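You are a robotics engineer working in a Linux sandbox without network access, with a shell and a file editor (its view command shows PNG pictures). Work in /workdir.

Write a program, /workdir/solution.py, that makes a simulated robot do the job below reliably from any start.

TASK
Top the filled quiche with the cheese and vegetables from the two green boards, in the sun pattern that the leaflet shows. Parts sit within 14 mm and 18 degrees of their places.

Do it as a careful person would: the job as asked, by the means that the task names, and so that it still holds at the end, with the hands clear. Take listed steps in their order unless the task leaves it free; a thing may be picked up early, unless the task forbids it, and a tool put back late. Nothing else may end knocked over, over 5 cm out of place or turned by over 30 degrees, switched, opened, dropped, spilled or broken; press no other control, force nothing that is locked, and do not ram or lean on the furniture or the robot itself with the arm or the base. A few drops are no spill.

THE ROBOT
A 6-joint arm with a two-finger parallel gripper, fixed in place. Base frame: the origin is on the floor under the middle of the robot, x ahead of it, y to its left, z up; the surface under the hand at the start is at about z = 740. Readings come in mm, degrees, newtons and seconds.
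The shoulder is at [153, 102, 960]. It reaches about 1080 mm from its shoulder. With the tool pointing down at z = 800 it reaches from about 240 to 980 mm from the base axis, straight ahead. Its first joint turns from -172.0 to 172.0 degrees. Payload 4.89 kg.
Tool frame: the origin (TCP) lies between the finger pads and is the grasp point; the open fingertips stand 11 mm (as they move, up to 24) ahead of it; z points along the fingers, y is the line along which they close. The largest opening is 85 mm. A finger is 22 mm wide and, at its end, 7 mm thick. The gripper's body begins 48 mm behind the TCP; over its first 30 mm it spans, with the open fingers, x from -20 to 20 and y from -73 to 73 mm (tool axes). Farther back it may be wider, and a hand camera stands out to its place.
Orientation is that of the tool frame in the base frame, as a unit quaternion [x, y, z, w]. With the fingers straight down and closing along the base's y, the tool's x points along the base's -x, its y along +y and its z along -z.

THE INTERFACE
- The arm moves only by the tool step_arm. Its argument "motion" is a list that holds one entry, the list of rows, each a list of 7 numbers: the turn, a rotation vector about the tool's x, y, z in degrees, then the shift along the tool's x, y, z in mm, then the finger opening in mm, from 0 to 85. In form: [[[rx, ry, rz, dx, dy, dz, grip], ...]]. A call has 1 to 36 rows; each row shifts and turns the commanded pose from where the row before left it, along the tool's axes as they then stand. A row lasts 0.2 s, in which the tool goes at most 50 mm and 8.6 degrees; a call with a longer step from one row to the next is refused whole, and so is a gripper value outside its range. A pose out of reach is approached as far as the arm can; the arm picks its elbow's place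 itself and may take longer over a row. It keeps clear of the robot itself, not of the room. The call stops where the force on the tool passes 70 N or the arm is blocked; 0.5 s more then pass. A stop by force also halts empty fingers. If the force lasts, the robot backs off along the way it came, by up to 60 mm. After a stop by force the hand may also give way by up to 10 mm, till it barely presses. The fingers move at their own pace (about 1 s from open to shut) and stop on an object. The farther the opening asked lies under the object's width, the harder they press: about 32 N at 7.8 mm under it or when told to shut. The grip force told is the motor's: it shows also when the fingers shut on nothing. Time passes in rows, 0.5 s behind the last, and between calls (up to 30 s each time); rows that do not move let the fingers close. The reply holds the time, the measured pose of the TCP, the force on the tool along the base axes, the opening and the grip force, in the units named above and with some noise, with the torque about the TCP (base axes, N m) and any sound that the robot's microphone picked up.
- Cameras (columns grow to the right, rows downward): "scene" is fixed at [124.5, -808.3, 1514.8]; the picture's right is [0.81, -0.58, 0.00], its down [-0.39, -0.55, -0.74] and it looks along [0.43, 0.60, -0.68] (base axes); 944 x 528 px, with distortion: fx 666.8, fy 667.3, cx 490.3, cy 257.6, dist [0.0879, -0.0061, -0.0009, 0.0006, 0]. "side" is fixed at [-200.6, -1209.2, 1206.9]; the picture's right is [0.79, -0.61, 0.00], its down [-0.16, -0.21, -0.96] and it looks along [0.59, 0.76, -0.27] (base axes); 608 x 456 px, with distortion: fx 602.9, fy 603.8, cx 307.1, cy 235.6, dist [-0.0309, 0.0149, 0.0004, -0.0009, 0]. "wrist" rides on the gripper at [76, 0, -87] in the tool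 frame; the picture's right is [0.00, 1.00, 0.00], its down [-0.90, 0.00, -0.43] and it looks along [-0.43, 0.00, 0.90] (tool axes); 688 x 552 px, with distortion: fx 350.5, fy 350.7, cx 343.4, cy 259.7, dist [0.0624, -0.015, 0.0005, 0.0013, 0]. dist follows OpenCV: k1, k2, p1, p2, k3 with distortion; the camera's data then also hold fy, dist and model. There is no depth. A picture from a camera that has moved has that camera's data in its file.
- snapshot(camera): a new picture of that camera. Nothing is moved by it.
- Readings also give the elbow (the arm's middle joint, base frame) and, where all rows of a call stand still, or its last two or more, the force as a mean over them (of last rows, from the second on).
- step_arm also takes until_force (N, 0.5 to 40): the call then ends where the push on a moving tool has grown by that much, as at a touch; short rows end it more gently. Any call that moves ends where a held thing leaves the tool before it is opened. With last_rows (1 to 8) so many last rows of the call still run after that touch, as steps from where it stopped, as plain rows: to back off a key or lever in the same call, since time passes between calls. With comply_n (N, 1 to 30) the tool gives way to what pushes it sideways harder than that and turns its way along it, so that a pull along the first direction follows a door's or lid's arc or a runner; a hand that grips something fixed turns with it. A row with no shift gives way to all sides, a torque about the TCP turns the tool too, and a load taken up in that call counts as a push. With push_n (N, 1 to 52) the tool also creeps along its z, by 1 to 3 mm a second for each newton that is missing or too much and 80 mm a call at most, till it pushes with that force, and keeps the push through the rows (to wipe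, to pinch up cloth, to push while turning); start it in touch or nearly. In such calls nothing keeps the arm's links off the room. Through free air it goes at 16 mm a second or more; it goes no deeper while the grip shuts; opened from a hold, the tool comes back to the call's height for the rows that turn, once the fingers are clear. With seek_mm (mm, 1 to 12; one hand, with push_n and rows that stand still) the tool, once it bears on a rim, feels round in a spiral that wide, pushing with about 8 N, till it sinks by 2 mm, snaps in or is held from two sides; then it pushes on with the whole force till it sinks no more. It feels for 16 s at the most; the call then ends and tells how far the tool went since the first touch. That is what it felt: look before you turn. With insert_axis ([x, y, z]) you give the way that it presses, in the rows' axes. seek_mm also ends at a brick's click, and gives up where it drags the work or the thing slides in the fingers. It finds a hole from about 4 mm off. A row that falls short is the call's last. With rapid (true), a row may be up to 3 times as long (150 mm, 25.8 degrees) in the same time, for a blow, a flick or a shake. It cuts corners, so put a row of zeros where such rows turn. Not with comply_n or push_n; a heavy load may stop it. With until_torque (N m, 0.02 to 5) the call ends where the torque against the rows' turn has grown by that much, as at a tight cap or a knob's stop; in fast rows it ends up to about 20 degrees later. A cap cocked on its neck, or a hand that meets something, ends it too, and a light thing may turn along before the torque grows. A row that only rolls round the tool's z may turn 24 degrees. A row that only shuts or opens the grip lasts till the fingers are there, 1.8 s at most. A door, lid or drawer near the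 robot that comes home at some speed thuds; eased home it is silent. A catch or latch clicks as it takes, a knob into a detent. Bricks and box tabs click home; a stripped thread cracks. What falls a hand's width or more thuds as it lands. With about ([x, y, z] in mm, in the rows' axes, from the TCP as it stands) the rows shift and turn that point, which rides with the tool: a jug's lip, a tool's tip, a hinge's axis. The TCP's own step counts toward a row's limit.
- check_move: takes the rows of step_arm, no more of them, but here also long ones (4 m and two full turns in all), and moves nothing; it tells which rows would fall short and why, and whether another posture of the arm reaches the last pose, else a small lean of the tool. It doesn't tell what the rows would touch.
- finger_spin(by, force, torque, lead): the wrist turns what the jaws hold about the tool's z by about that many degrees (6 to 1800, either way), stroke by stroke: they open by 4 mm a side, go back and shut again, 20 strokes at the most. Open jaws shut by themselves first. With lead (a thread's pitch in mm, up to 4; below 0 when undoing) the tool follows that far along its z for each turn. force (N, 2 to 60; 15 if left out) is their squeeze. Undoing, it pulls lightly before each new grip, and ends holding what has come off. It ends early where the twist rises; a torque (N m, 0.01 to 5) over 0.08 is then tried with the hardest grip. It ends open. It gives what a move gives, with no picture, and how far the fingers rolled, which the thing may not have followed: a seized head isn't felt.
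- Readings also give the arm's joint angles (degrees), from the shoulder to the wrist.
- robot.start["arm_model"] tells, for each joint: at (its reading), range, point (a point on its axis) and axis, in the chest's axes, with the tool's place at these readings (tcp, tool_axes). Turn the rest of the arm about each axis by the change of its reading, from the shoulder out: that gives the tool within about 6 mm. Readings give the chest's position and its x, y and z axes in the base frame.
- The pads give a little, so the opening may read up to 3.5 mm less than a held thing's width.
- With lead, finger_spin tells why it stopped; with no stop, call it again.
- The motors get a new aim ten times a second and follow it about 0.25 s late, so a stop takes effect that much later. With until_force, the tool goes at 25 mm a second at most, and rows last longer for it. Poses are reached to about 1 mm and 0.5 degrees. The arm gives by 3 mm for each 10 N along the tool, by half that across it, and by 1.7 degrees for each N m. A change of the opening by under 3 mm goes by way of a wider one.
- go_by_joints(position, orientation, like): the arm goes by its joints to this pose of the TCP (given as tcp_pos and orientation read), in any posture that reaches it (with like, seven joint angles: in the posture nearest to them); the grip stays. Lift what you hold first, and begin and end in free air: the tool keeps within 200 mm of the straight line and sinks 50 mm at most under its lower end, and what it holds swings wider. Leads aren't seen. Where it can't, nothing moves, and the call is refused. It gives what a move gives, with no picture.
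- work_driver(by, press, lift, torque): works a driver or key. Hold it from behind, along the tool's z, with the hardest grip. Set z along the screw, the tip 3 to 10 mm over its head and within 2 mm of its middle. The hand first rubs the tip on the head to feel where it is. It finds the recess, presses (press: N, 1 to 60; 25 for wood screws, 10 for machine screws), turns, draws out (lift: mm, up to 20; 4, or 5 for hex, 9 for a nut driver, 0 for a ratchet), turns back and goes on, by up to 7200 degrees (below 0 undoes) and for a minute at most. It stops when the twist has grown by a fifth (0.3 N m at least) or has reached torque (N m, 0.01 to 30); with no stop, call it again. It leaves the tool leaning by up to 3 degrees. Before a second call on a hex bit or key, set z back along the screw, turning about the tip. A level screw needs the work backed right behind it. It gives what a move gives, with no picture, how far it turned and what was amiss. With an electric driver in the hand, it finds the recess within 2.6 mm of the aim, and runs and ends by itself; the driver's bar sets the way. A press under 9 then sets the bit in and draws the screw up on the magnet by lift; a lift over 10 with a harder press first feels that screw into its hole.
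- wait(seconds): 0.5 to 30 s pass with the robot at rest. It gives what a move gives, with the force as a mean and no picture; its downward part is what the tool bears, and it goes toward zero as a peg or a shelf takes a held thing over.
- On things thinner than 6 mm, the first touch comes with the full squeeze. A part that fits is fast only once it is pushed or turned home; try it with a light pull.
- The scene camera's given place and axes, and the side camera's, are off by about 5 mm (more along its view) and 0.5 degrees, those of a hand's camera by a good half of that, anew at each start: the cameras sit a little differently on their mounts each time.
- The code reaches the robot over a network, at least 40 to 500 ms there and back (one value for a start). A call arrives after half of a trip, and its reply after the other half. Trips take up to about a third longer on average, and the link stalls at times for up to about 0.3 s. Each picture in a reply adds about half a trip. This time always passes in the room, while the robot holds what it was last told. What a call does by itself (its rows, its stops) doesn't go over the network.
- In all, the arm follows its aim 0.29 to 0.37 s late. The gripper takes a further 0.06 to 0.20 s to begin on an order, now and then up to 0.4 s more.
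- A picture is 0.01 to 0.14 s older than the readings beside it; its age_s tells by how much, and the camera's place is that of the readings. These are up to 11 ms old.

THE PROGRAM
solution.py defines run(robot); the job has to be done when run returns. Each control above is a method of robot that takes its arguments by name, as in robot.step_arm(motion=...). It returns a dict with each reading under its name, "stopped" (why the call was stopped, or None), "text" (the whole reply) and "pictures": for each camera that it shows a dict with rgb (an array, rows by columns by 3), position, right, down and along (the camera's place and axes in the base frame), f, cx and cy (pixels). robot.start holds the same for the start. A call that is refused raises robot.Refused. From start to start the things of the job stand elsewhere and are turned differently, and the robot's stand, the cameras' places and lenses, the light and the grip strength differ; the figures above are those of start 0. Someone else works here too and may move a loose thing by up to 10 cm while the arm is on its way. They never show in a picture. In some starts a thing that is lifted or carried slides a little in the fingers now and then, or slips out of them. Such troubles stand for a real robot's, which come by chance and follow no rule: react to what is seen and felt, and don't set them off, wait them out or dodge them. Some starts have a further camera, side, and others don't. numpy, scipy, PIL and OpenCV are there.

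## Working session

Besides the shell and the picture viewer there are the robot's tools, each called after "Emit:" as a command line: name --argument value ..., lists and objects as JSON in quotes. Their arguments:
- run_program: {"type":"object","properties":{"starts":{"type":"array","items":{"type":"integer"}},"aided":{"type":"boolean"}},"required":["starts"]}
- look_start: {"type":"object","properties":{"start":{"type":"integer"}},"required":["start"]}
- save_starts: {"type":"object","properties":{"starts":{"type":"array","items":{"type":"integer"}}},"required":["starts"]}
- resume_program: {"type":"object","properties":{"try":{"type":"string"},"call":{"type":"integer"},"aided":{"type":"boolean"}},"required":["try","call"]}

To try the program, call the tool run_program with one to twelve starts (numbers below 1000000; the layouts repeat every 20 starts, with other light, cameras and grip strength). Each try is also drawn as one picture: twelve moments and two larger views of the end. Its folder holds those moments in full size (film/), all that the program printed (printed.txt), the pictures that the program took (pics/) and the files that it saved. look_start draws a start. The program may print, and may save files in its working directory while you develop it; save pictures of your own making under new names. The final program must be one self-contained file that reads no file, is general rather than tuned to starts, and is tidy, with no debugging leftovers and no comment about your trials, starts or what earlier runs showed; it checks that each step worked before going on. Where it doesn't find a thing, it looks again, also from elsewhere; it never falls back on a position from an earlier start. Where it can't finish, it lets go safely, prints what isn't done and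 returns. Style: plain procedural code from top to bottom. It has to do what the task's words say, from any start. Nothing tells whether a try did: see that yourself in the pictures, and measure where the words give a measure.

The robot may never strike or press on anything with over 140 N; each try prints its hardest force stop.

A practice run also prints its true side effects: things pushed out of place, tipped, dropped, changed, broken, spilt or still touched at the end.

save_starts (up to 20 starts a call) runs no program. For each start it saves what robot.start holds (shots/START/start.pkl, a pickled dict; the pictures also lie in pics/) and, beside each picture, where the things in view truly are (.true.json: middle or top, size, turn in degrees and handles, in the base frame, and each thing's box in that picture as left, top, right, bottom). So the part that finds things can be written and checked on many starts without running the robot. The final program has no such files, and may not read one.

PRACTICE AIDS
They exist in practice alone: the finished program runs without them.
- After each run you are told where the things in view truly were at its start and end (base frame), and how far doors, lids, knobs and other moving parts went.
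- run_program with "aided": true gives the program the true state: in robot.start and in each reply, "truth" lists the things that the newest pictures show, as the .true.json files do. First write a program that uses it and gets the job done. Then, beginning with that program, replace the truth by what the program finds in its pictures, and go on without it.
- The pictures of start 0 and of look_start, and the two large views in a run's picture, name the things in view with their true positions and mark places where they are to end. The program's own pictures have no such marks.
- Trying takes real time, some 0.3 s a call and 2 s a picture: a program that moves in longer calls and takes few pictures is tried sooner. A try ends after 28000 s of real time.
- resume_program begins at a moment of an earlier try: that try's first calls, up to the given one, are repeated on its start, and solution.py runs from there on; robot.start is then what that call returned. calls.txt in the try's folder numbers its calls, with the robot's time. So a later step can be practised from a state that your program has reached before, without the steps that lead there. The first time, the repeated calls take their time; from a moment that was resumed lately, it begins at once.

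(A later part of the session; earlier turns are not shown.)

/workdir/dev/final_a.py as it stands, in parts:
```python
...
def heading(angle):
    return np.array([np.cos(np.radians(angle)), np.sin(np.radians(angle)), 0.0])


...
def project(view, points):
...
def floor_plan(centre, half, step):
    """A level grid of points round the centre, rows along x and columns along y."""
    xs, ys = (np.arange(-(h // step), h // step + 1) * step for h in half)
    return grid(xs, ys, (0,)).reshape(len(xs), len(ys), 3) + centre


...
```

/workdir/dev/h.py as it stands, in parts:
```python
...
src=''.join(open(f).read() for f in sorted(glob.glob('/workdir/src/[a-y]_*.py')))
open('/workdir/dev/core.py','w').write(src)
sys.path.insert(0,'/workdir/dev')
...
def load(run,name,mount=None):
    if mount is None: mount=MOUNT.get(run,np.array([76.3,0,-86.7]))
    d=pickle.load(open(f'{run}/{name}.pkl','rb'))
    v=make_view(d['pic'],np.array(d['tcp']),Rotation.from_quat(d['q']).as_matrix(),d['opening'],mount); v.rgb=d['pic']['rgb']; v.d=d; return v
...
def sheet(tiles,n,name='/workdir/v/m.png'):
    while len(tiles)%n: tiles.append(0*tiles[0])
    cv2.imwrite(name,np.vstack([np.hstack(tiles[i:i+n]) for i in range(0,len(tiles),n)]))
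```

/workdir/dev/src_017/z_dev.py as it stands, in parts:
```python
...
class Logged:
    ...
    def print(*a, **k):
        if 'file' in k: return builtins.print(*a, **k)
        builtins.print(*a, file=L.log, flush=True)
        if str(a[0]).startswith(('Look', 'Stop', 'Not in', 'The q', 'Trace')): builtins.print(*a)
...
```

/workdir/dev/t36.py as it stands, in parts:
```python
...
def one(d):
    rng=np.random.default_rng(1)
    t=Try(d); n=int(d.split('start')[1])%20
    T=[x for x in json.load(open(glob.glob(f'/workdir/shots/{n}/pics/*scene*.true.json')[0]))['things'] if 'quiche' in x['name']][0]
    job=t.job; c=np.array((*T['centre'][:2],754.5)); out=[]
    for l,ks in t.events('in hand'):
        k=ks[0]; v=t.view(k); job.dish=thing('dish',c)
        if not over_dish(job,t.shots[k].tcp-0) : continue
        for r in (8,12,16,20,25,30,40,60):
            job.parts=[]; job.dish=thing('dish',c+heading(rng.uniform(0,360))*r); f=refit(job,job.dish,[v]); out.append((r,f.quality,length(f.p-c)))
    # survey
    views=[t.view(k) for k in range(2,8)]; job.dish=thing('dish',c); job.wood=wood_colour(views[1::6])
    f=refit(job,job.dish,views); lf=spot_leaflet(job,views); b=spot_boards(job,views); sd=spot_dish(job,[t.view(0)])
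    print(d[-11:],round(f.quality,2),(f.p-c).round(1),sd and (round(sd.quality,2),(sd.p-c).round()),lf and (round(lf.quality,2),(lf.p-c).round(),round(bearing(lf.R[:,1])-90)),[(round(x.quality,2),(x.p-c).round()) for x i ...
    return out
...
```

Emit:
run_program --starts '[100,101,102,103,104,105,106,107,108,109]' --aided false

```text
start 100: the program ran to its end; ended at 741 s after 455 calls; force stops 0; side effects: none; picture: runs/019_start100/film.png
truly, at the start (base frame, mm): filled quiche middle [637.0, -112.0, 754.0], turned -86.0 degrees; aubergine slice middle [626.0, 123.0, 754.0], turned -61.0 degrees; goat cheese slice middle [770.0, -348.0, 750.0], turned -102.0 degrees; courgette slice middle [677.0, -469.0, 754.0], turned 171.0 degrees; thick tomato slice middle [604.0, 358.0, 744.0], turned 149.0 degrees; yellow pepper strip middle [442.0, -354.0, 750.0], turned 177.0 degrees; black olive ring middle [802.0, -408.0, 744.0], turned 95.0 degrees; thick tomato slice middle [463.0, 274.0, 753.0], turned -73.0 degrees; yellow pepper strip middle [635.0, -307.0, 753.0], turned 137.0 degrees; black olive ring middle [436.0, -135.0, 744.0], turned -40.0 degrees; thick tomato slice middle [604.0, 216.0, 753.0], turned 10.0 degrees; yellow pepper strip middle [444.0, -466.0, 751.0], turned 35.0 degrees; black olive ring middle [470.0, -308.0, 753.0], turned 35.0 degrees; thick tomato slice middle [474.0, 155.0, 753.0], turned 48.0 degrees; yellow pepper strip middle [618.0, -577.0, 744.0], turned -25.0 degrees; black olive ring middle [714.0, -409.0, 753.0], turned -128.0 degrees
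truly, at the end (base frame, mm): filled quiche middle [637.0, -112.0, 754.0], turned -86.0 degrees; aubergine slice middle [637.0, -110.0, 768.0], turned -92.0 degrees; goat cheese slice middle [639.0, -110.0, 778.0], turned -137.0 degrees; courgette slice middle [637.0, -111.0, 788.0], turned -175.0 degrees; thick tomato slice middle [661.0, -40.0, 767.0], turned 161.0 degrees; yellow pepper strip middle [615.0, -41.0, 767.0], turned 108.0 degrees; black olive ring middle [572.0, -157.0, 776.0], turned 114.0 degrees; thick tomato slice middle [713.0, -112.0, 767.0], turned 173.0 degrees; yellow pepper strip middle [564.0, -112.0, 767.0], turned -179.0 degrees; black olive ring middle [572.0, -66.0, 776.0], turned -15.0 degrees; thick tomato slice middle [575.0, -158.0, 767.0], turned 31.0 degrees; yellow pepper strip middle [694.0, -150.0, 767.0], turned -40.0 degrees; black olive ring middle [659.0, -39.0, 776.0], turned 62.0 degrees; thick tomato slice middle [572.0, -65.0, 767.0], turned 11.0 degrees; yellow pepper strip middle [616.0, -176.0, 767.0], turned -109.0 degrees; black olive ring middle [661.0, -186.0, 776.0], turned -110.0 degrees
The quiche is topped.

start 101: the program ran to its end; ended at 750 s after 502 calls; force stops 0; side effects: none; picture: runs/019_start101/film.png
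truly, at the start (base frame, mm): filled quiche middle [676.0, -100.0, 754.0], turned -90.0 degrees; aubergine slice middle [803.0, 105.0, 754.0], turned -29.0 degrees; goat cheese slice middle [909.0, -398.0, 745.0], turned -156.0 degrees; courgette slice middle [762.0, -516.0, 745.0], turned -149.0 degrees; thick tomato slice middle [531.0, 376.0, 744.0], turned -39.0 degrees; yellow pepper strip middle [477.0, -61.0, 744.0], turned 67.0 degrees; black olive ring middle [853.0, -545.0, 744.0], turned -89.0 degrees; thick tomato slice middle [582.0, 276.0, 750.0], turned -68.0 degrees; yellow pepper strip middle [492.0, -443.0, 747.0], turned 97.0 degrees; black olive ring middle [523.0, -174.0, 744.0], turned -49.0 degrees; thick tomato slice middle [606.0, 161.0, 753.0], turned -110.0 degrees; yellow pepper strip middle [775.0, -408.0, 753.0], turned -96.0 degrees; black olive ring middle [661.0, -387.0, 753.0], turned 146.0 degrees; thick tomato slice middle [700.0, 80.0, 753.0], turned 101.0 degrees; yellow pepper strip middle [492.0, -255.0, 744.0], turned -147.0 degrees; black olive ring middle [841.0, -276.0, 744.0], turned -34.0 degrees
truly, at the end (base frame, mm): filled quiche middle [676.0, -100.0, 754.0], turned -90.0 degrees; aubergine slice middle [676.0, -100.0, 768.0], turned -44.0 degrees; goat cheese slice middle [676.0, -100.0, 778.0], turned -141.0 degrees; courgette slice middle [677.0, -99.0, 788.0], turned -119.0 degrees; thick tomato slice middle [699.0, -171.0, 767.0], turned -141.0 degrees; yellow pepper strip middle [603.0, -100.0, 767.0], turned -179.0 degrees; black olive ring middle [752.0, -100.0, 776.0], turned -63.0 degrees; thick tomato slice middle [699.0, -29.0, 767.0], turned -84.0 degrees; yellow pepper strip middle [656.0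, -164.0, 767.0], turned -108.0 degrees; black olive ring middle [699.0, -173.0, 776.0], turned -40.0 degrees; thick tomato slice middle [612.0, -146.0, 767.0], turned -73.0 degrees; yellow pepper strip middle [732.0, -60.0, 767.0], turned 35.0 degrees; black olive ring middle [613.0, -145.0, 776.0], turned 167.0 degrees; thick tomato slice middle [751.0, -100.0, 767.0], turned 87.0 degrees; yellow pepper strip middle [653.0, -31.0, 767.0], turned 110.0 degrees; black olive ring middle [699.0, -28.0, 776.0], turned -17.0 degrees
Looking again, because the move ended early (stopped in row 5: the held thing left the tool; the commanded pose is now the measured one).
The quiche is topped.

start 102: the program ran to its end; ended at 840 s after 455 calls; force stops 0; side effects: none; picture: runs/019_start102/film.png
truly, at the start (base frame, mm): filled quiche middle [687.0, -60.0, 754.0], turned -95.0 degrees; aubergine slice middle [618.0, 476.0, 745.0], turned 173.0 degrees; goat cheese slice middle [764.0, -340.0, 754.0], turned -180.0 degrees; courgette slice middle [471.0, -227.0, 745.0], turned 117.0 degrees; thick tomato slice middle [520.0, 215.0, 753.0], turned -166.0 degrees; yellow pepper strip middle [493.0, -165.0, 744.0], turned 40.0 degrees; black olive ring middle [781.0, -421.0, 753.0], turned 144.0 degrees; thick tomato slice middle [695.0, 124.0, 753.0], turned 160.0 degrees; yellow pepper strip middle [494.0, -102.0, 744.0], turned 18.0 degrees; black olive ring middle [802.0, -226.0, 753.0], turned -122.0 degrees; thick tomato slice middle [511.0, 135.0, 753.0], turned 1.0 degrees; yellow pepper strip middle [494.0, 23.0, 744.0], turned 149.0 degrees; black olive ring middle [606.0, -471.0, 744.0], turned -24.0 degrees; thick tomato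 slice middle [781.0, 423.0, 744.0], turned -128.0 degrees; yellow pepper strip middle [569.0, -545.0, 744.0], turned -46.0 degrees; black olive ring middle [920.0, -289.0, 744.0], turned -27.0 degrees
truly, at the end (base frame, mm): filled quiche middle [687.0, -60.0, 754.0], turned -95.0 degrees; aubergine slice middle [686.0, -60.0, 768.0], turned 128.0 degrees; goat cheese slice middle [687.0, -60.0, 778.0], turned -165.0 degrees; courgette slice middle [688.0, -60.0, 788.0], turned 147.0 degrees; thick tomato slice middle [623.0, -13.0, 767.0], turned 112.0 degrees; yellow pepper strip middle [742.0, -18.0, 767.0], turned 34.0 degrees; black olive ring middle [710.0, 13.0, 776.0], turned 172.0 degrees; thick tomato slice middle [711.0, -132.0, 767.0], turned 117.0 degrees; yellow pepper strip middle [743.0, -100.0, 767.0], turned -39.0 degrees; black olive ring middle [623.0, -106.0, 776.0], turned -118.0 degrees; thick tomato slice middle [625.0, -107.0, 767.0], turned 7.0 degrees; yellow pepper strip middle [614.0, -59.0, 767.0], turned -179.0 degrees; black olive ring middle [624.0, -15.0, 776.0], turned 7.0 degrees; thick tomato slice middle [711.0, 13.0, 767.0], turned -71.0 degrees; yellow pepper strip middle [666.0, 6.0, 767.0], turned 108.0 degrees; black olive ring middle [711.0, -134.0, 776.0], turned 21.0 degrees
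The quiche is topped.

start 103: the program ran to its end; ended at 704 s after 455 calls; force stops 0; side effects: none; picture: runs/019_start103/film.png
truly, at the start (base frame, mm): filled quiche middle [626.0, 0.0, 754.0], turned -90.0 degrees; aubergine slice middle [426.0, 315.0, 745.0], turned -70.0 degrees; goat cheese slice middle [717.0, -468.0, 745.0], turned -20.0 degrees; courgette slice middle [615.0, -308.0, 754.0], turned -54.0 degrees; thick tomato slice middle [591.0, 451.0, 744.0], turned 174.0 degrees; yellow pepper strip middle [536.0, -378.0, 750.0], turned 60.0 degrees; black olive ring middle [794.0, -390.0, 744.0], turned -122.0 degrees; thick tomato slice middle [451.0, 48.0, 744.0], turned -135.0 degrees; yellow pepper strip middle [792.0, -52.0, 744.0], turned 97.0 degrees; black olive ring middle [441.0, -54.0, 744.0], turned 38.0 degrees; thick tomato slice middle [669.0, 209.0, 753.0], turned -14.0 degrees; yellow pepper strip middle [715.0, -164.0, 753.0], turned 166.0 degrees; black olive ring middle [695.0, -294.0, 753.0], turned 109.0 degrees; thick tomato slice middle [829.0, 303.0, 744.0], turned -156.0 degrees; yellow pepper strip middle [521.0, -194.0, 753.0], turned -100.0 degrees; black olive ring middle [691.0, -238.0, 753.0], turned 117.0 degrees
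truly, at the end (base frame, mm): filled quiche middle [626.0, 0.0, 754.0], turned -90.0 degrees; aubergine slice middle [626.0, 0.0, 768.0], turned -100.0 degrees; goat cheese slice middle [625.0, 1.0, 778.0], turned 10.0 degrees; courgette slice middle [625.0, 0.0, 788.0], turned -23.0 degrees; thick tomato slice middle [562.0, -46.0, 767.0], turned -180.0 degrees; yellow pepper strip middle [681.0, 40.0, 767.0], turned 35.0 degrees; black olive ring middle [650.0, -74.0, 776.0], turned -104.0 degrees; thick tomato slice middle [563.0, 47.0, 767.0], turned 174.0 degrees; yellow pepper strip middle [552.0, -1.0, 767.0], turned -179.0 degrees; black olive ring middle [703.0, 0.0, 776.0], turned 54.0 degrees; thick tomato slice middle [650.0, 72.0, 767.0], turned 13.0 degrees; yellow pepper strip middle [604.0, 69.0, 767.0], turned 109.0 degrees; black olive ring middle [562.0, 46.0, 776.0], turned 134.0 degrees; thick tomato slice middle [650.0, -72.0, 767.0], turned 87.0 degrees; yellow pepper strip middle [680.0, -40.0, 767.0], turned -39.0 degrees; black olive ring middle [649.0, 74.0, 776.0], turned 144.0 degrees
The quiche is topped.

start 104: the program ran to its end; ended at 700 s after 460 calls; force stops 0; side effects: none; picture: runs/019_start104/film.png
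truly, at the start (base frame, mm): filled quiche middle [776.0, 0.0, 754.0], turned -90.0 degrees; aubergine slice middle [896.0, 245.0, 754.0], turned -67.0 degrees; goat cheese slice middle [733.0, -417.0, 745.0], turned 39.0 degrees; courgette slice middle [1016.0, -304.0, 745.0], turned 159.0 degrees; thick tomato slice middle [679.0, 371.0, 753.0], turned 36.0 degrees; yellow pepper strip middle [666.0, -199.0, 753.0], turned 81.0 degrees; black olive ring middle [669.0, -491.0, 744.0], turned 112.0 degrees; thick tomato slice middle [601.0, 82.0, 744.0], turned 118.0 degrees; yellow pepper strip middle [601.0, -87.0, 744.0], turned 22.0 degrees; black olive ring middle [732.0, -242.0, 753.0], turned 59.0 degrees; thick tomato slice middle [759.0, 319.0, 753.0], turned 7.0 degrees; yellow pepper strip middle [590.0, -34.0, 744.0], turned -17.0 degrees; black olive ring middle [930.0, -171.0, 744.0], turned -161.0 degrees; thick tomato slice middle [610.0, 187.0, 753.0], turned 60.0 degrees; yellow pepper strip middle [846.0, -168.0, 753.0], turned 175.0 degrees; black olive ring middle [853.0, -372.0, 753.0], turned 17.0 degrees
truly, at the end (base frame, mm): filled quiche middle [776.0, 0.0, 754.0], turned -90.0 degrees; aubergine slice middle [775.0, 1.0, 768.0], turned -82.0 degrees; goat cheese slice middle [775.0, 1.0, 778.0], turned 69.0 degrees; courgette slice middle [773.0, -1.0, 788.0], turned 174.0 degrees; thick tomato slice middle [800.0, 71.0, 767.0], turned 82.0 degrees; yellow pepper strip middle [754.0, 70.0, 767.0], turned 109.0 degrees; black olive ring middle [712.0, -45.0, 776.0], turned 146.0 degrees; thick tomato slice middle [714.0, 47.0, 767.0], turned 67.0 degrees; yellow pepper strip middle [832.0, 40.0, 767.0], turned 33.0 degrees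; black olive ring middle [799.0, -73.0, 776.0], turned 77.0 degrees; thick tomato slice middle [712.0, -46.0, 767.0], turned 27.0 degrees; yellow pepper strip middle [830.0, -39.0, 767.0], turned -38.0 degrees; black olive ring middle [713.0, 45.0, 776.0], turned -142.0 degrees; thick tomato slice middle [799.0, -74.0, 767.0], turned 138.0 degrees; yellow pepper strip middle [702.0, 0.0, 767.0], turned -180.0 degrees; black olive ring middle [851.0, 0.0, 776.0], turned 34.0 degrees
The quiche is topped.

start 105: the program ran to its end; ended at 838 s after 483 calls; force stops 0; side effects: none; picture: runs/019_start105/film.png
truly, at the start (base frame, mm): filled quiche middle [749.0, -43.0, 754.0], turned -87.0 degrees; aubergine slice middle [834.0, 186.0, 754.0], turned -36.0 degrees; goat cheese slice middle [969.0, -354.0, 745.0], turned 142.0 degrees; courgette slice middle [689.0, -309.0, 754.0], turned 161.0 degrees; thick tomato slice middle [660.0, 168.0, 753.0], turned 113.0 degrees; yellow pepper strip middle [817.0, -441.0, 744.0], turned -6.0 degrees; black olive ring middle [841.0, -251.0, 753.0], turned 42.0 degrees; thick tomato slice middle [752.0, 392.0, 744.0], turned 147.0 degrees; yellow pepper strip middle [749.0, -432.0, 751.0], turned 152.0 degrees; black olive ring middle [676.0, -532.0, 744.0], turned 164.0 degrees; thick tomato slice middle [534.0, 290.0, 750.0], turned 137.0 degrees; yellow pepper strip middle [544.0, -471.0, 744.0], turned -130.0 degrees; black olive ring middle [853.0, -198.0, 744.0], turned 179.0 degrees; thick tomato slice middle [535.0, -73.0, 744.0], turned 114.0 degrees; yellow pepper strip middle [691.0, -227.0, 753.0], turned -38.0 degrees; black olive ring middle [529.0, -261.0, 744.0], turned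 -166.0 degrees
truly, at the end (base frame, mm): filled quiche middle [749.0, -43.0, 754.0], turned -87.0 degrees; aubergine slice middle [748.0, -43.0, 768.0], turned -51.0 degrees; goat cheese slice middle [750.0, -41.0, 778.0], turned 157.0 degrees; courgette slice middle [750.0, -41.0, 788.0], turned 176.0 degrees; thick tomato slice middle [687.0, -89.0, 767.0], turned 150.0 degrees; yellow pepper strip middle [729.0, -107.0, 767.0], turned -106.0 degrees; black olive ring middle [685.0, -89.0, 776.0], turned 48.0 degrees; thick tomato slice middle [772.0, 29.0, 767.0], turned -170.0 degrees; yellow pepper strip middle [673.0, -41.0, 767.0], turned -179.0 degrees; black olive ring middle [772.0, -116.0, 776.0], turned -175.0 degrees; thick tomato slice middle [824.0, -42.0, 767.0], turned 166.0 degrees; yellow pepper strip middle [728.0, 27.0, 767.0], turned 111.0 degrees; black olive ring middle [824.0, -42.0, 776.0], turned -104.0 degrees; thick tomato slice middle [687.0, 4.0, 767.0], turned 78.0 degrees; yellow pepper strip middle [804.0, -82.0, 767.0], turned -38.0 degrees; black olive ring middle [686.0, 3.0, 776.0], turned -133.0 degrees
The quiche is topped.

start 106: the program ran to its end; ended at 776 s after 480 calls; force stops 0; side effects: none; picture: runs/019_start106/film.png
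truly, at the start (base frame, mm): filled quiche middle [726.0, -100.0, 754.0], turned -90.0 degrees; aubergine slice middle [661.0, 374.0, 745.0], turned 30.0 degrees; goat cheese slice middle [965.0, -448.0, 745.0], turned 150.0 degrees; courgette slice middle [620.0, -478.0, 753.0], turned -175.0 degrees; thick tomato slice middle [675.0, 80.0, 753.0], turned -151.0 degrees; yellow pepper strip middle [807.0, -272.0, 753.0], turned 163.0 degrees; black olive ring middle [532.0, -368.0, 744.0], turned -73.0 degrees; thick tomato slice middle [726.0, 216.0, 753.0], turned 1.0 degrees; yellow pepper strip middle [857.0, -574.0, 744.0], turned -54.0 degrees; black olive ring middle [723.0, -464.0, 753.0], turned 150.0 degrees; thick tomato slice middle [872.0, 357.0, 744.0], turned -154.0 degrees; yellow pepper strip middle [892.0, -296.0, 744.0], turned -111.0 degrees; black olive ring middle [884.0, -230.0, 744.0], turned -25.0 degrees; thick tomato slice middle [541.0, -91.0, 744.0], turned -97.0 degrees; yellow pepper strip middle [818.0, -454.0, 753.0], turned -74.0 degrees; black olive ring middle [636.0, -252.0, 744.0], turned -100.0 degrees
truly, at the end (base frame, mm): filled quiche middle [726.0, -100.0, 754.0], turned -90.0 degrees; aubergine slice middle [726.0, -101.0, 768.0], turned 0.0 degrees; goat cheese slice middle [725.0, -100.0, 778.0], turned 159.0 degrees; courgette slice middle [727.0, -99.0, 788.0], turned -107.0 degrees; thick tomato slice middle [663.0, -54.0, 767.0], turned 173.0 degrees; yellow pepper strip middle [653.0, -100.0, 767.0], turned -179.0 degrees; black olive ring middle [662.0, -145.0, 776.0], turned -70.0 degrees; thick tomato slice middle [749.0, -170.0, 767.0], turned -86.0 degrees; yellow pepper strip middle [705.0,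 -35.0, 767.0], turned 108.0 degrees; black olive ring middle [664.0, -55.0, 776.0], turned 172.0 degrees; thick tomato slice middle [802.0, -101.0, 767.0], turned 168.0 degrees; yellow pepper strip middle [781.0, -61.0, 767.0], turned 34.0 degrees; black olive ring middle [748.0, -173.0, 776.0], turned -28.0 degrees; thick tomato slice middle [750.0, -30.0, 767.0], turned 5.0 degrees; yellow pepper strip middle [706.0, -165.0, 767.0], turned -109.0 degrees; black olive ring middle [802.0, -101.0, 776.0], turned -33.0 degrees
Looking again, because the move ended early (stopped in row 10: the held thing left the tool; the commanded pose is now the measured one).
The quiche is topped.

start 107: the program ran to its end; ended at 997 s after 632 calls; force stops 0; side effects: none; picture: runs/019_start107/film.png
truly, at the start (base frame, mm): filled quiche middle [744.0, -94.0, 754.0], turned -92.0 degrees; aubergine slice middle [680.0, 104.0, 754.0], turned 68.0 degrees; goat cheese slice middle [588.0, -263.0, 754.0], turned 21.0 degrees; courgette slice middle [621.0, -372.0, 754.0], turned -98.0 degrees; thick tomato slice middle [595.0, 293.0, 750.0], turned 172.0 degrees; yellow pepper strip middle [1023.0, -427.0, 744.0], turned -125.0 degrees; black olive ring middle [571.0, -323.0, 753.0], turned 142.0 degrees; thick tomato slice middle [555.0, 143.0, 753.0], turned 167.0 degrees; yellow pepper strip middle [798.0, -467.0, 753.0], turned -21.0 degrees; black olive ring middle [905.0, -350.0, 744.0], turned -161.0 degrees; thick tomato slice middle [907.0, 343.0, 744.0], turned -33.0 degrees; yellow pepper strip middle [533.0, -190.0, 744.0], turned 72.0 degrees; black olive ring middle [676.0, -519.0, 744.0], turned -43.0 degrees; thick tomato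 slice middle [563.0, -62.0, 744.0], turned -64.0 degrees; yellow pepper strip middle [844.0, -569.0, 744.0], turned -11.0 degrees; black olive ring middle [704.0, -307.0, 753.0], turned -120.0 degrees
truly, at the end (base frame, mm): filled quiche middle [744.0, -94.0, 754.0], turned -92.0 degrees; aubergine slice middle [743.0, -93.0, 768.0], turned 53.0 degrees; goat cheese slice middle [743.0, -93.0, 778.0], turned 103.0 degrees; courgette slice middle [742.0, -93.0, 788.0], turned -68.0 degrees; thick tomato slice middle [680.0, -138.0, 767.0], turned 61.0 degrees; yellow pepper strip middle [723.0, -159.0, 767.0], turned -107.0 degrees; black olive ring middle [681.0, -48.0, 776.0], turned 166.0 degrees; thick tomato slice middle [680.0, -47.0, 767.0], turned 117.0 degrees; yellow pepper strip middle [799.0, -134.0, 767.0], turned -37.0 degrees; black olive ring middle [678.0, -138.0, 776.0], turned -162.0 degrees; thick tomato slice middle [823.0, -95.0, 767.0], turned 133.0 degrees; yellow pepper strip middle [670.0, -92.0, 767.0], turned -177.0 degrees; black olive ring middle [769.0, -20.0, 776.0], turned -7.0 degrees; thick tomato slice middle [767.0, -166.0, 767.0], turned -151.0 degrees; yellow pepper strip middle [724.0, -27.0, 767.0], turned 108.0 degrees; black olive ring middle [821.0, -95.0, 776.0], turned -104.0 degrees
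The quiche is topped.

start 108: the program ran to its end; ended at 980 s after 579 calls; force stops 0; side effects: none; picture: runs/019_start108/film.png
truly, at the start (base frame, mm): filled quiche middle [759.0, -105.0, 754.0], turned -89.0 degrees; aubergine slice middle [836.0, 120.0, 754.0], turned -12.0 degrees; goat cheese slice middle [497.0, -404.0, 745.0], turned 70.0 degrees; courgette slice middle [774.0, -581.0, 745.0], turned -176.0 degrees; thick tomato slice middle [697.0, 102.0, 753.0], turned -91.0 degrees; yellow pepper strip middle [900.0, -588.0, 744.0], turned -44.0 degrees; black olive ring middle [839.0, -381.0, 753.0], turned 167.0 degrees; thick tomato slice middle [609.0, 84.0, 753.0], turned 137.0 degrees; yellow pepper strip middle [646.0, -419.0, 753.0], turned 6.0 degrees; black olive ring middle [659.0, -529.0, 744.0], turned -114.0 degrees; thick tomato slice middle [526.0, 210.0, 749.0], turned -101.0 degrees; yellow pepper strip middle [996.0, -382.0, 744.0], turned 39.0 degrees; black olive ring middle [550.0, -515.0, 744.0], turned -75.0 degrees; thick tomato slice middle [944.0, 197.0, 744.0], turned 3.0 degrees; yellow pepper strip middle [564.0, -466.0, 753.0], turned 15.0 degrees; black olive ring middle [826.0, -523.0, 744.0], turned 120.0 degrees
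truly, at the end (base frame, mm): filled quiche middle [759.0, -105.0, 754.0], turned -89.0 degrees; aubergine slice middle [759.0, -105.0, 768.0], turned -26.0 degrees; goat cheese slice middle [760.0, -106.0, 778.0], turned 115.0 degrees; courgette slice middle [759.0, -106.0, 788.0], turned -147.0 degrees; thick tomato slice middle [695.0, -59.0, 767.0], turned -157.0 degrees; yellow pepper strip middle [737.0, -173.0, 767.0], turned -108.0 degrees; black olive ring middle [836.0, -106.0, 776.0], turned -180.0 degrees; thick tomato slice middle [782.0, -33.0, 767.0], turned 179.0 degrees; yellow pepper strip middle [813.0, -145.0, 767.0], turned -39.0 degrees; black olive ring middle [695.0, -150.0, 776.0], turned -80.0 degrees; thick tomato slice middle [782.0, -177.0, 767.0], turned -171.0 degrees; yellow pepper strip middle [685.0, -105.0, 767.0], turned -180.0 degrees; black olive ring middle [781.0, -178.0, 776.0], turned -45.0 degrees; thick tomato slice middle [834.0, -105.0, 767.0], turned 18.0 degrees; yellow pepper strip middle [815.0, -66.0, 767.0], turned 34.0 degrees; black olive ring middle [696.0, -60.0, 776.0], turned 143.0 degrees
Looking again, because the pepper slipped out of the fingers.
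Looking again, because the fingers missed the pepper.
The quiche is topped.

start 109: the program ran to its end; ended at 778 s after 529 calls; force stops 0; side effects: none; picture: runs/019_start109/film.png
truly, at the start (base frame, mm): filled quiche middle [726.0, 0.0, 754.0], turned -90.0 degrees; aubergine slice middle [852.0, 245.0, 754.0], turned -173.0 degrees; goat cheese slice middle [714.0, -171.0, 754.0], turned 4.0 degrees; courgette slice middle [676.0, -322.0, 754.0], turned -104.0 degrees; thick tomato slice middle [609.0, 398.0, 749.0], turned -96.0 degrees; yellow pepper strip middle [747.0, -389.0, 750.0], turned -122.0 degrees; black olive ring middle [941.0, -156.0, 744.0], turned 53.0 degrees; thick tomato slice middle [737.0, 180.0, 753.0], turned -77.0 degrees; yellow pepper strip middle [637.0, -405.0, 745.0], turned 23.0 degrees; black olive ring middle [525.0, -39.0, 744.0], turned -177.0 degrees; thick tomato slice middle [973.0, 360.0, 744.0], turned 20.0 degrees; yellow pepper strip middle [948.0, -339.0, 744.0], turned -124.0 degrees; black olive ring middle [893.0, -200.0, 744.0], turned 157.0 degrees; thick tomato slice middle [730.0, 308.0, 753.0], turned -147.0 degrees; yellow pepper strip middle [784.0, -147.0, 744.0], turned 178.0 degrees; black olive ring middle [881.0, -97.0, 744.0], turned 15.0 degrees
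truly, at the end (base frame, mm): filled quiche middle [726.0, 0.0, 754.0], turned -90.0 degrees; aubergine slice middle [725.0, 0.0, 768.0], turned 157.0 degrees; goat cheese slice middle [727.0, 0.0, 778.0], turned 18.0 degrees; courgette slice middle [727.0, 0.0, 788.0], turned -74.0 degrees; thick tomato slice middle [662.0, 46.0, 767.0], turned 152.0 degrees; yellow pepper strip middle [781.0, 38.0, 767.0], turned 35.0 degrees; black olive ring middle [749.0, -73.0, 776.0], turned 67.0 degrees; thick tomato slice middle [749.0, 71.0, 767.0], turned -36.0 degrees; yellow pepper strip middle [707.0, -65.0, 767.0], turned -108.0 degrees; black olive ring middle [749.0, 73.0, 776.0], turned -166.0 degrees; thick tomato slice middle [749.0, -72.0, 767.0], turned -67.0 degrees; yellow pepper strip middle [703.0, 70.0, 767.0], turned 108.0 degrees; black olive ring middle [802.0, 0.0, 776.0], turned 169.0 degrees; thick tomato slice middle [663.0, -46.0, 767.0], turned -125.0 degrees; yellow pepper strip middle [652.0, 0.0, 767.0], turned -179.0 degrees; black olive ring middle [662.0, 45.0, 776.0], turned 31.0 degrees
The quiche is topped.
```

```bash
cd /workdir; md5sum solution.py dev/final_a.py runs/019_start10*/solution.py; ls runs/019_start100; cat runs/019_start108/printed.txt; python - <<'E'
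import cv2,glob,numpy as np
T=[]
for d in sorted(glob.glob('/workdir/runs/019_start*')):
    im=cv2.imread(d+'/film.png'); c=im[700:930,830:1090].copy()
    c=cv2.resize(c,None,fx=1.4,fy=1.4,interpolation=cv2.INTER_CUBIC); cv2.putText(c,d[-3:],(5,22),0,.8,(255,255,255),2); T.append(c)
while len(T)%4: T.append(0*T[0])
cv2.imwrite('/workdir/v/ends019.png',np.vstack([np.hstack(T[i:i+4]) for i in range(0,len(T),4)]))
E
```

```text
45dbe52e46d95a0fcbe2f78e14dd8334  solution.py
45dbe52e46d95a0fcbe2f78e14dd8334  dev/final_a.py
45dbe52e46d95a0fcbe2f78e14dd8334  runs/019_start100/solution.py
45dbe52e46d95a0fcbe2f78e14dd8334  runs/019_start101/solution.py
45dbe52e46d95a0fcbe2f78e14dd8334  runs/019_start102/solution.py
45dbe52e46d95a0fcbe2f78e14dd8334  runs/019_start103/solution.py
45dbe52e46d95a0fcbe2f78e14dd8334  runs/019_start104/solution.py
45dbe52e46d95a0fcbe2f78e14dd8334  runs/019_start105/solution.py
45dbe52e46d95a0fcbe2f78e14dd8334  runs/019_start106/solution.py
45dbe52e46d95a0fcbe2f78e14dd8334  runs/019_start107/solution.py
45dbe52e46d95a0fcbe2f78e14dd8334  runs/019_start108/solution.py
45dbe52e46d95a0fcbe2f78e14dd8334  runs/019_start109/solution.py
calls.txt
film
film.png
pics
printed.txt
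solution.py
Looking again, because the pepper slipped out of the fingers.
Looking again, because the fingers missed the pepper.
The quiche is topped.
```

View /workdir/v/ends019.png

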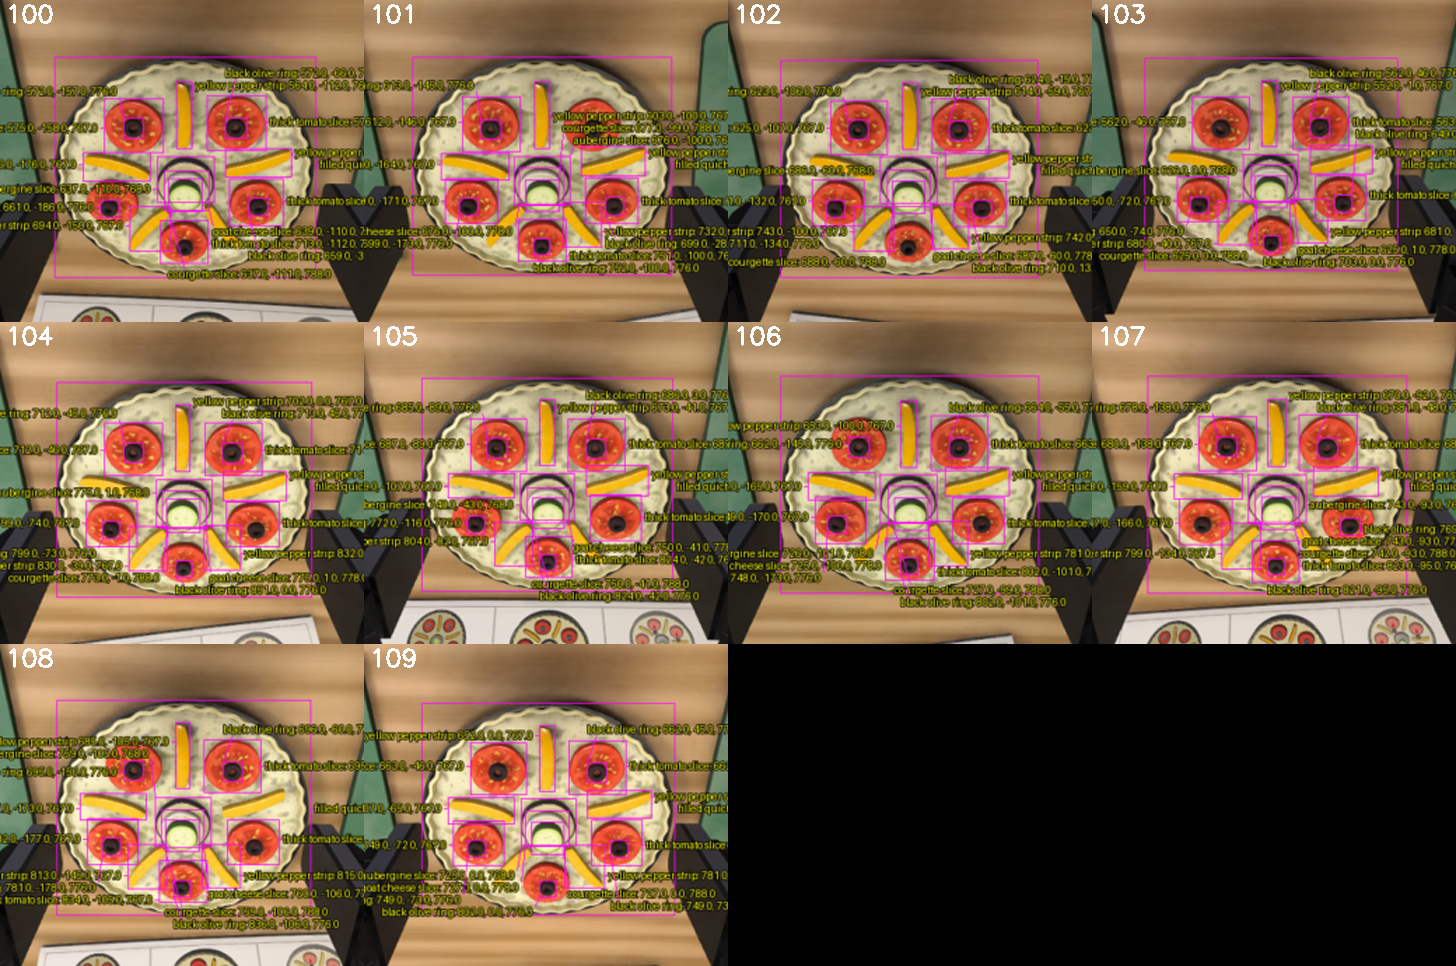

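```bash
cd /workdir; cat > dev/ends.py <<'E'
# rectifies each try's last whole-quiche picture to a plan view, with the 14 mm circles drawn round the places
import cv2,glob,sys,os,json,numpy as np
sys.path.insert(0,'/workdir/dev')
from h import *
T=[]
for d in sorted(glob.glob(f'/workdir/runs/{sys.argv[1]}_start*')):
    n=int(d.split('start')[1])%20
    c=np.array([x for x in json.load(open(glob.glob(f'/workdir/shots/{n}/pics/*scene*.true.json')[0]))['things'] if 'quiche' in x['name']][0]['centre'])
    fs=sorted(glob.glob(d+'/pics/*_wrist.json'),key=lambda f:int(os.path.basename(f).split('_')[0]))
    for f in fs[::-1]:
        j=json.load(open(f)); P=np.array(j['position'])
        if abs(P[1]-c[1])<12 and P[2]>950: break
    v=Record(p=P,R=np.array([j[k] for k in ('right','down','along')]).T,focal=np.array([j.get('f',j.get('fx')),j['fy']]),centre=np.array([j['cx'],j['cy']]),lens=j['dist'])
    g=floor_plan(np.r_[c[:2],772],(135,135),.75)[::-1,::-1]
    im=cv2.remap(cv2.imread(f[:-4]+'png'),project(v,g).astype(np.float32),None,cv2.INTER_CUBIC)
    for r,a0 in ((76.5,0),(70.5,36)):
        for k in range(5):
            q=r*heading(a0+72*k); cv2.circle(im,(int(180-q[1]/.75),int(180-q[0]/.75)),int(14/.75),(255,255,0),1)
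    cv2.putText(im,d.split('start')[1]+f' pic {len(fs)-fs.index(f)} from end',(3,16),0,.5,(255,255,255),2); T.append(im)
sheet(T,4,f'/workdir/v/plan{sys.argv[1]}.png')
E
python dev/ends.py 019
cat > /tmp/e19.py <<'E'
import numpy as np
# dish, dish turn, stack (3), then four times tomato, pepper (with turn), olive
D={
100:((637,-112),-86,[(637,-110),(639,-110),(637,-111)],[(661,-40),(713,-112),(575,-158),(572,-65)],[(615,-41,108),(564,-112,-179),(694,-150,-40),(616,-176,-109)],[(572,-157),(572,-66),(659,-39),(661,-186)]),
101:((676,-100),-90,[(676,-100),(676,-100),(677,-99)],[(699,-171),(699,-29),(612,-146),(751,-100)],[(603,-100,-179),(656,-164,-108),(732,-60,35),(653,-31,110)],[(752,-100),(699,-173),(613,-145),(699,-28)]),
102:((687,-60),-95,[(686,-60),(687,-60),(688,-60)],[(623,-13),(711,-132),(625,-107),(711,13)],[(742,-18,34),(743,-100,-39),(614,-59,-179),(666,6,108)],[(710,13),(623,-106),(624,-15),(711,-134)]),
103:((626,0),-90,[(626,0),(625,1),(625,0)],[(562,-46),(563,47),(650,72),(650,-72)],[(681,40,35),(552,-1,-179),(604,69,109),(680,-40,-39)],[(650,-74),(703,0),(562,46),(649,74)]),
104:((776,0),-90,[(775,1),(775,1),(773,-1)],[(800,71),(714,47),(712,-46),(799,-74)],[(754,70,109),(832,40,33),(830,-39,-38),(702,0,-180)],[(712,-45),(799,-73),(713,45),(851,0)]),
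105:((749,-43),-87,[(748,-43),(750,-41),(750,-41)],[(687,-89),(772,29),(824,-42),(687,4)],[(729,-107,-106),(673,-41,-179),(728,27,111),(804,-82,-38)],[(685,-89),(772,-116),(824,-42),(686,3)]),
106:((726,-100),-90,[(726,-101),(725,-100),(727,-99)],[(663,-54),(749,-170),(802,-101),(750,-30)],[(653,-100,-179),(705,-35,108),(781,-61,34),(706,-165,-109)],[(662,-145),(664,-55),(748,-173),(802,-101)]),
107:((744,-94),-92,[(743,-93),(743,-93),(742,-93)],[(680,-138),(680,-47),(823,-95),(767,-166)],[(723,-159,-107),(799,-134,-37),(670,-92,-177),(724,-27,108)],[(681,-48),(678,-138),(769,-20),(821,-95)]),
108:((759,-105),-89,[(759,-105),(760,-106),(759,-106)],[(695,-59),(782,-33),(782,-177),(834,-105)],[(737,-173,-108),(813,-145,-39),(685,-105,-180),(815,-66,34)],[(836,-106),(695,-150),(781,-178),(696,-60)]),
109:((726,0),-90,[(725,0),(727,0),(727,0)],[(662,46),(749,71),(749,-72),(663,-46)],[(781,38,35),(707,-65,-108),(703,70,108),(652,0,-179)],[(749,-73),(749,73),(802,0),(662,45)]),
}
def err(c,off,S,T,P,O):
    e=[np.hypot(*(np.array(s)-c)) for s in S]; t=[]
    for L,r,f in ((T,76.5,0),(P,70.5,36),(O,77,0)):
        A=f+off+72*np.arange(5); G=c+r*np.c_[np.cos(np.radians(A)),np.sin(np.radians(A))]
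        for p in L:
            d=np.hypot(*(G-p[:2]).T); e.append(d.min())
            if len(p)>2: t.append(abs((p[2]-A[d.argmin()]+180)%360-180))
    return round(float(max(e)),1),round(float(max(t)),1)
if __name__=='__main__':
    for k,(c,y,*r) in D.items(): print(k,'squared to robot',err(np.array(c),0,*r),'tied to dish',err(np.array(c),y+90,*r))
E
python /tmp/e19.py
```

```text
100 squared to robot (4.0, 4.0) tied to dish (7.5, 8.0)
101 squared to robot (3.5, 2.0) tied to dish (3.5, 2.0)
102 squared to robot (2.9, 3.0) tied to dish (8.4, 6.0)
103 squared to robot (3.6, 3.0) tied to dish (3.6, 3.0)
104 squared to robot (3.9, 3.0) tied to dish (3.9, 3.0)
105 squared to robot (5.9, 3.0) tied to dish (8.0, 5.0)
106 squared to robot (3.2, 2.0) tied to dish (3.2, 2.0)
107 squared to robot (4.0, 3.0) tied to dish (3.7, 5.0)
108 squared to robot (3.5, 3.0) tied to dish (3.8, 4.0)
109 squared to robot (4.0, 1.0) tied to dish (4.0, 1.0)
```

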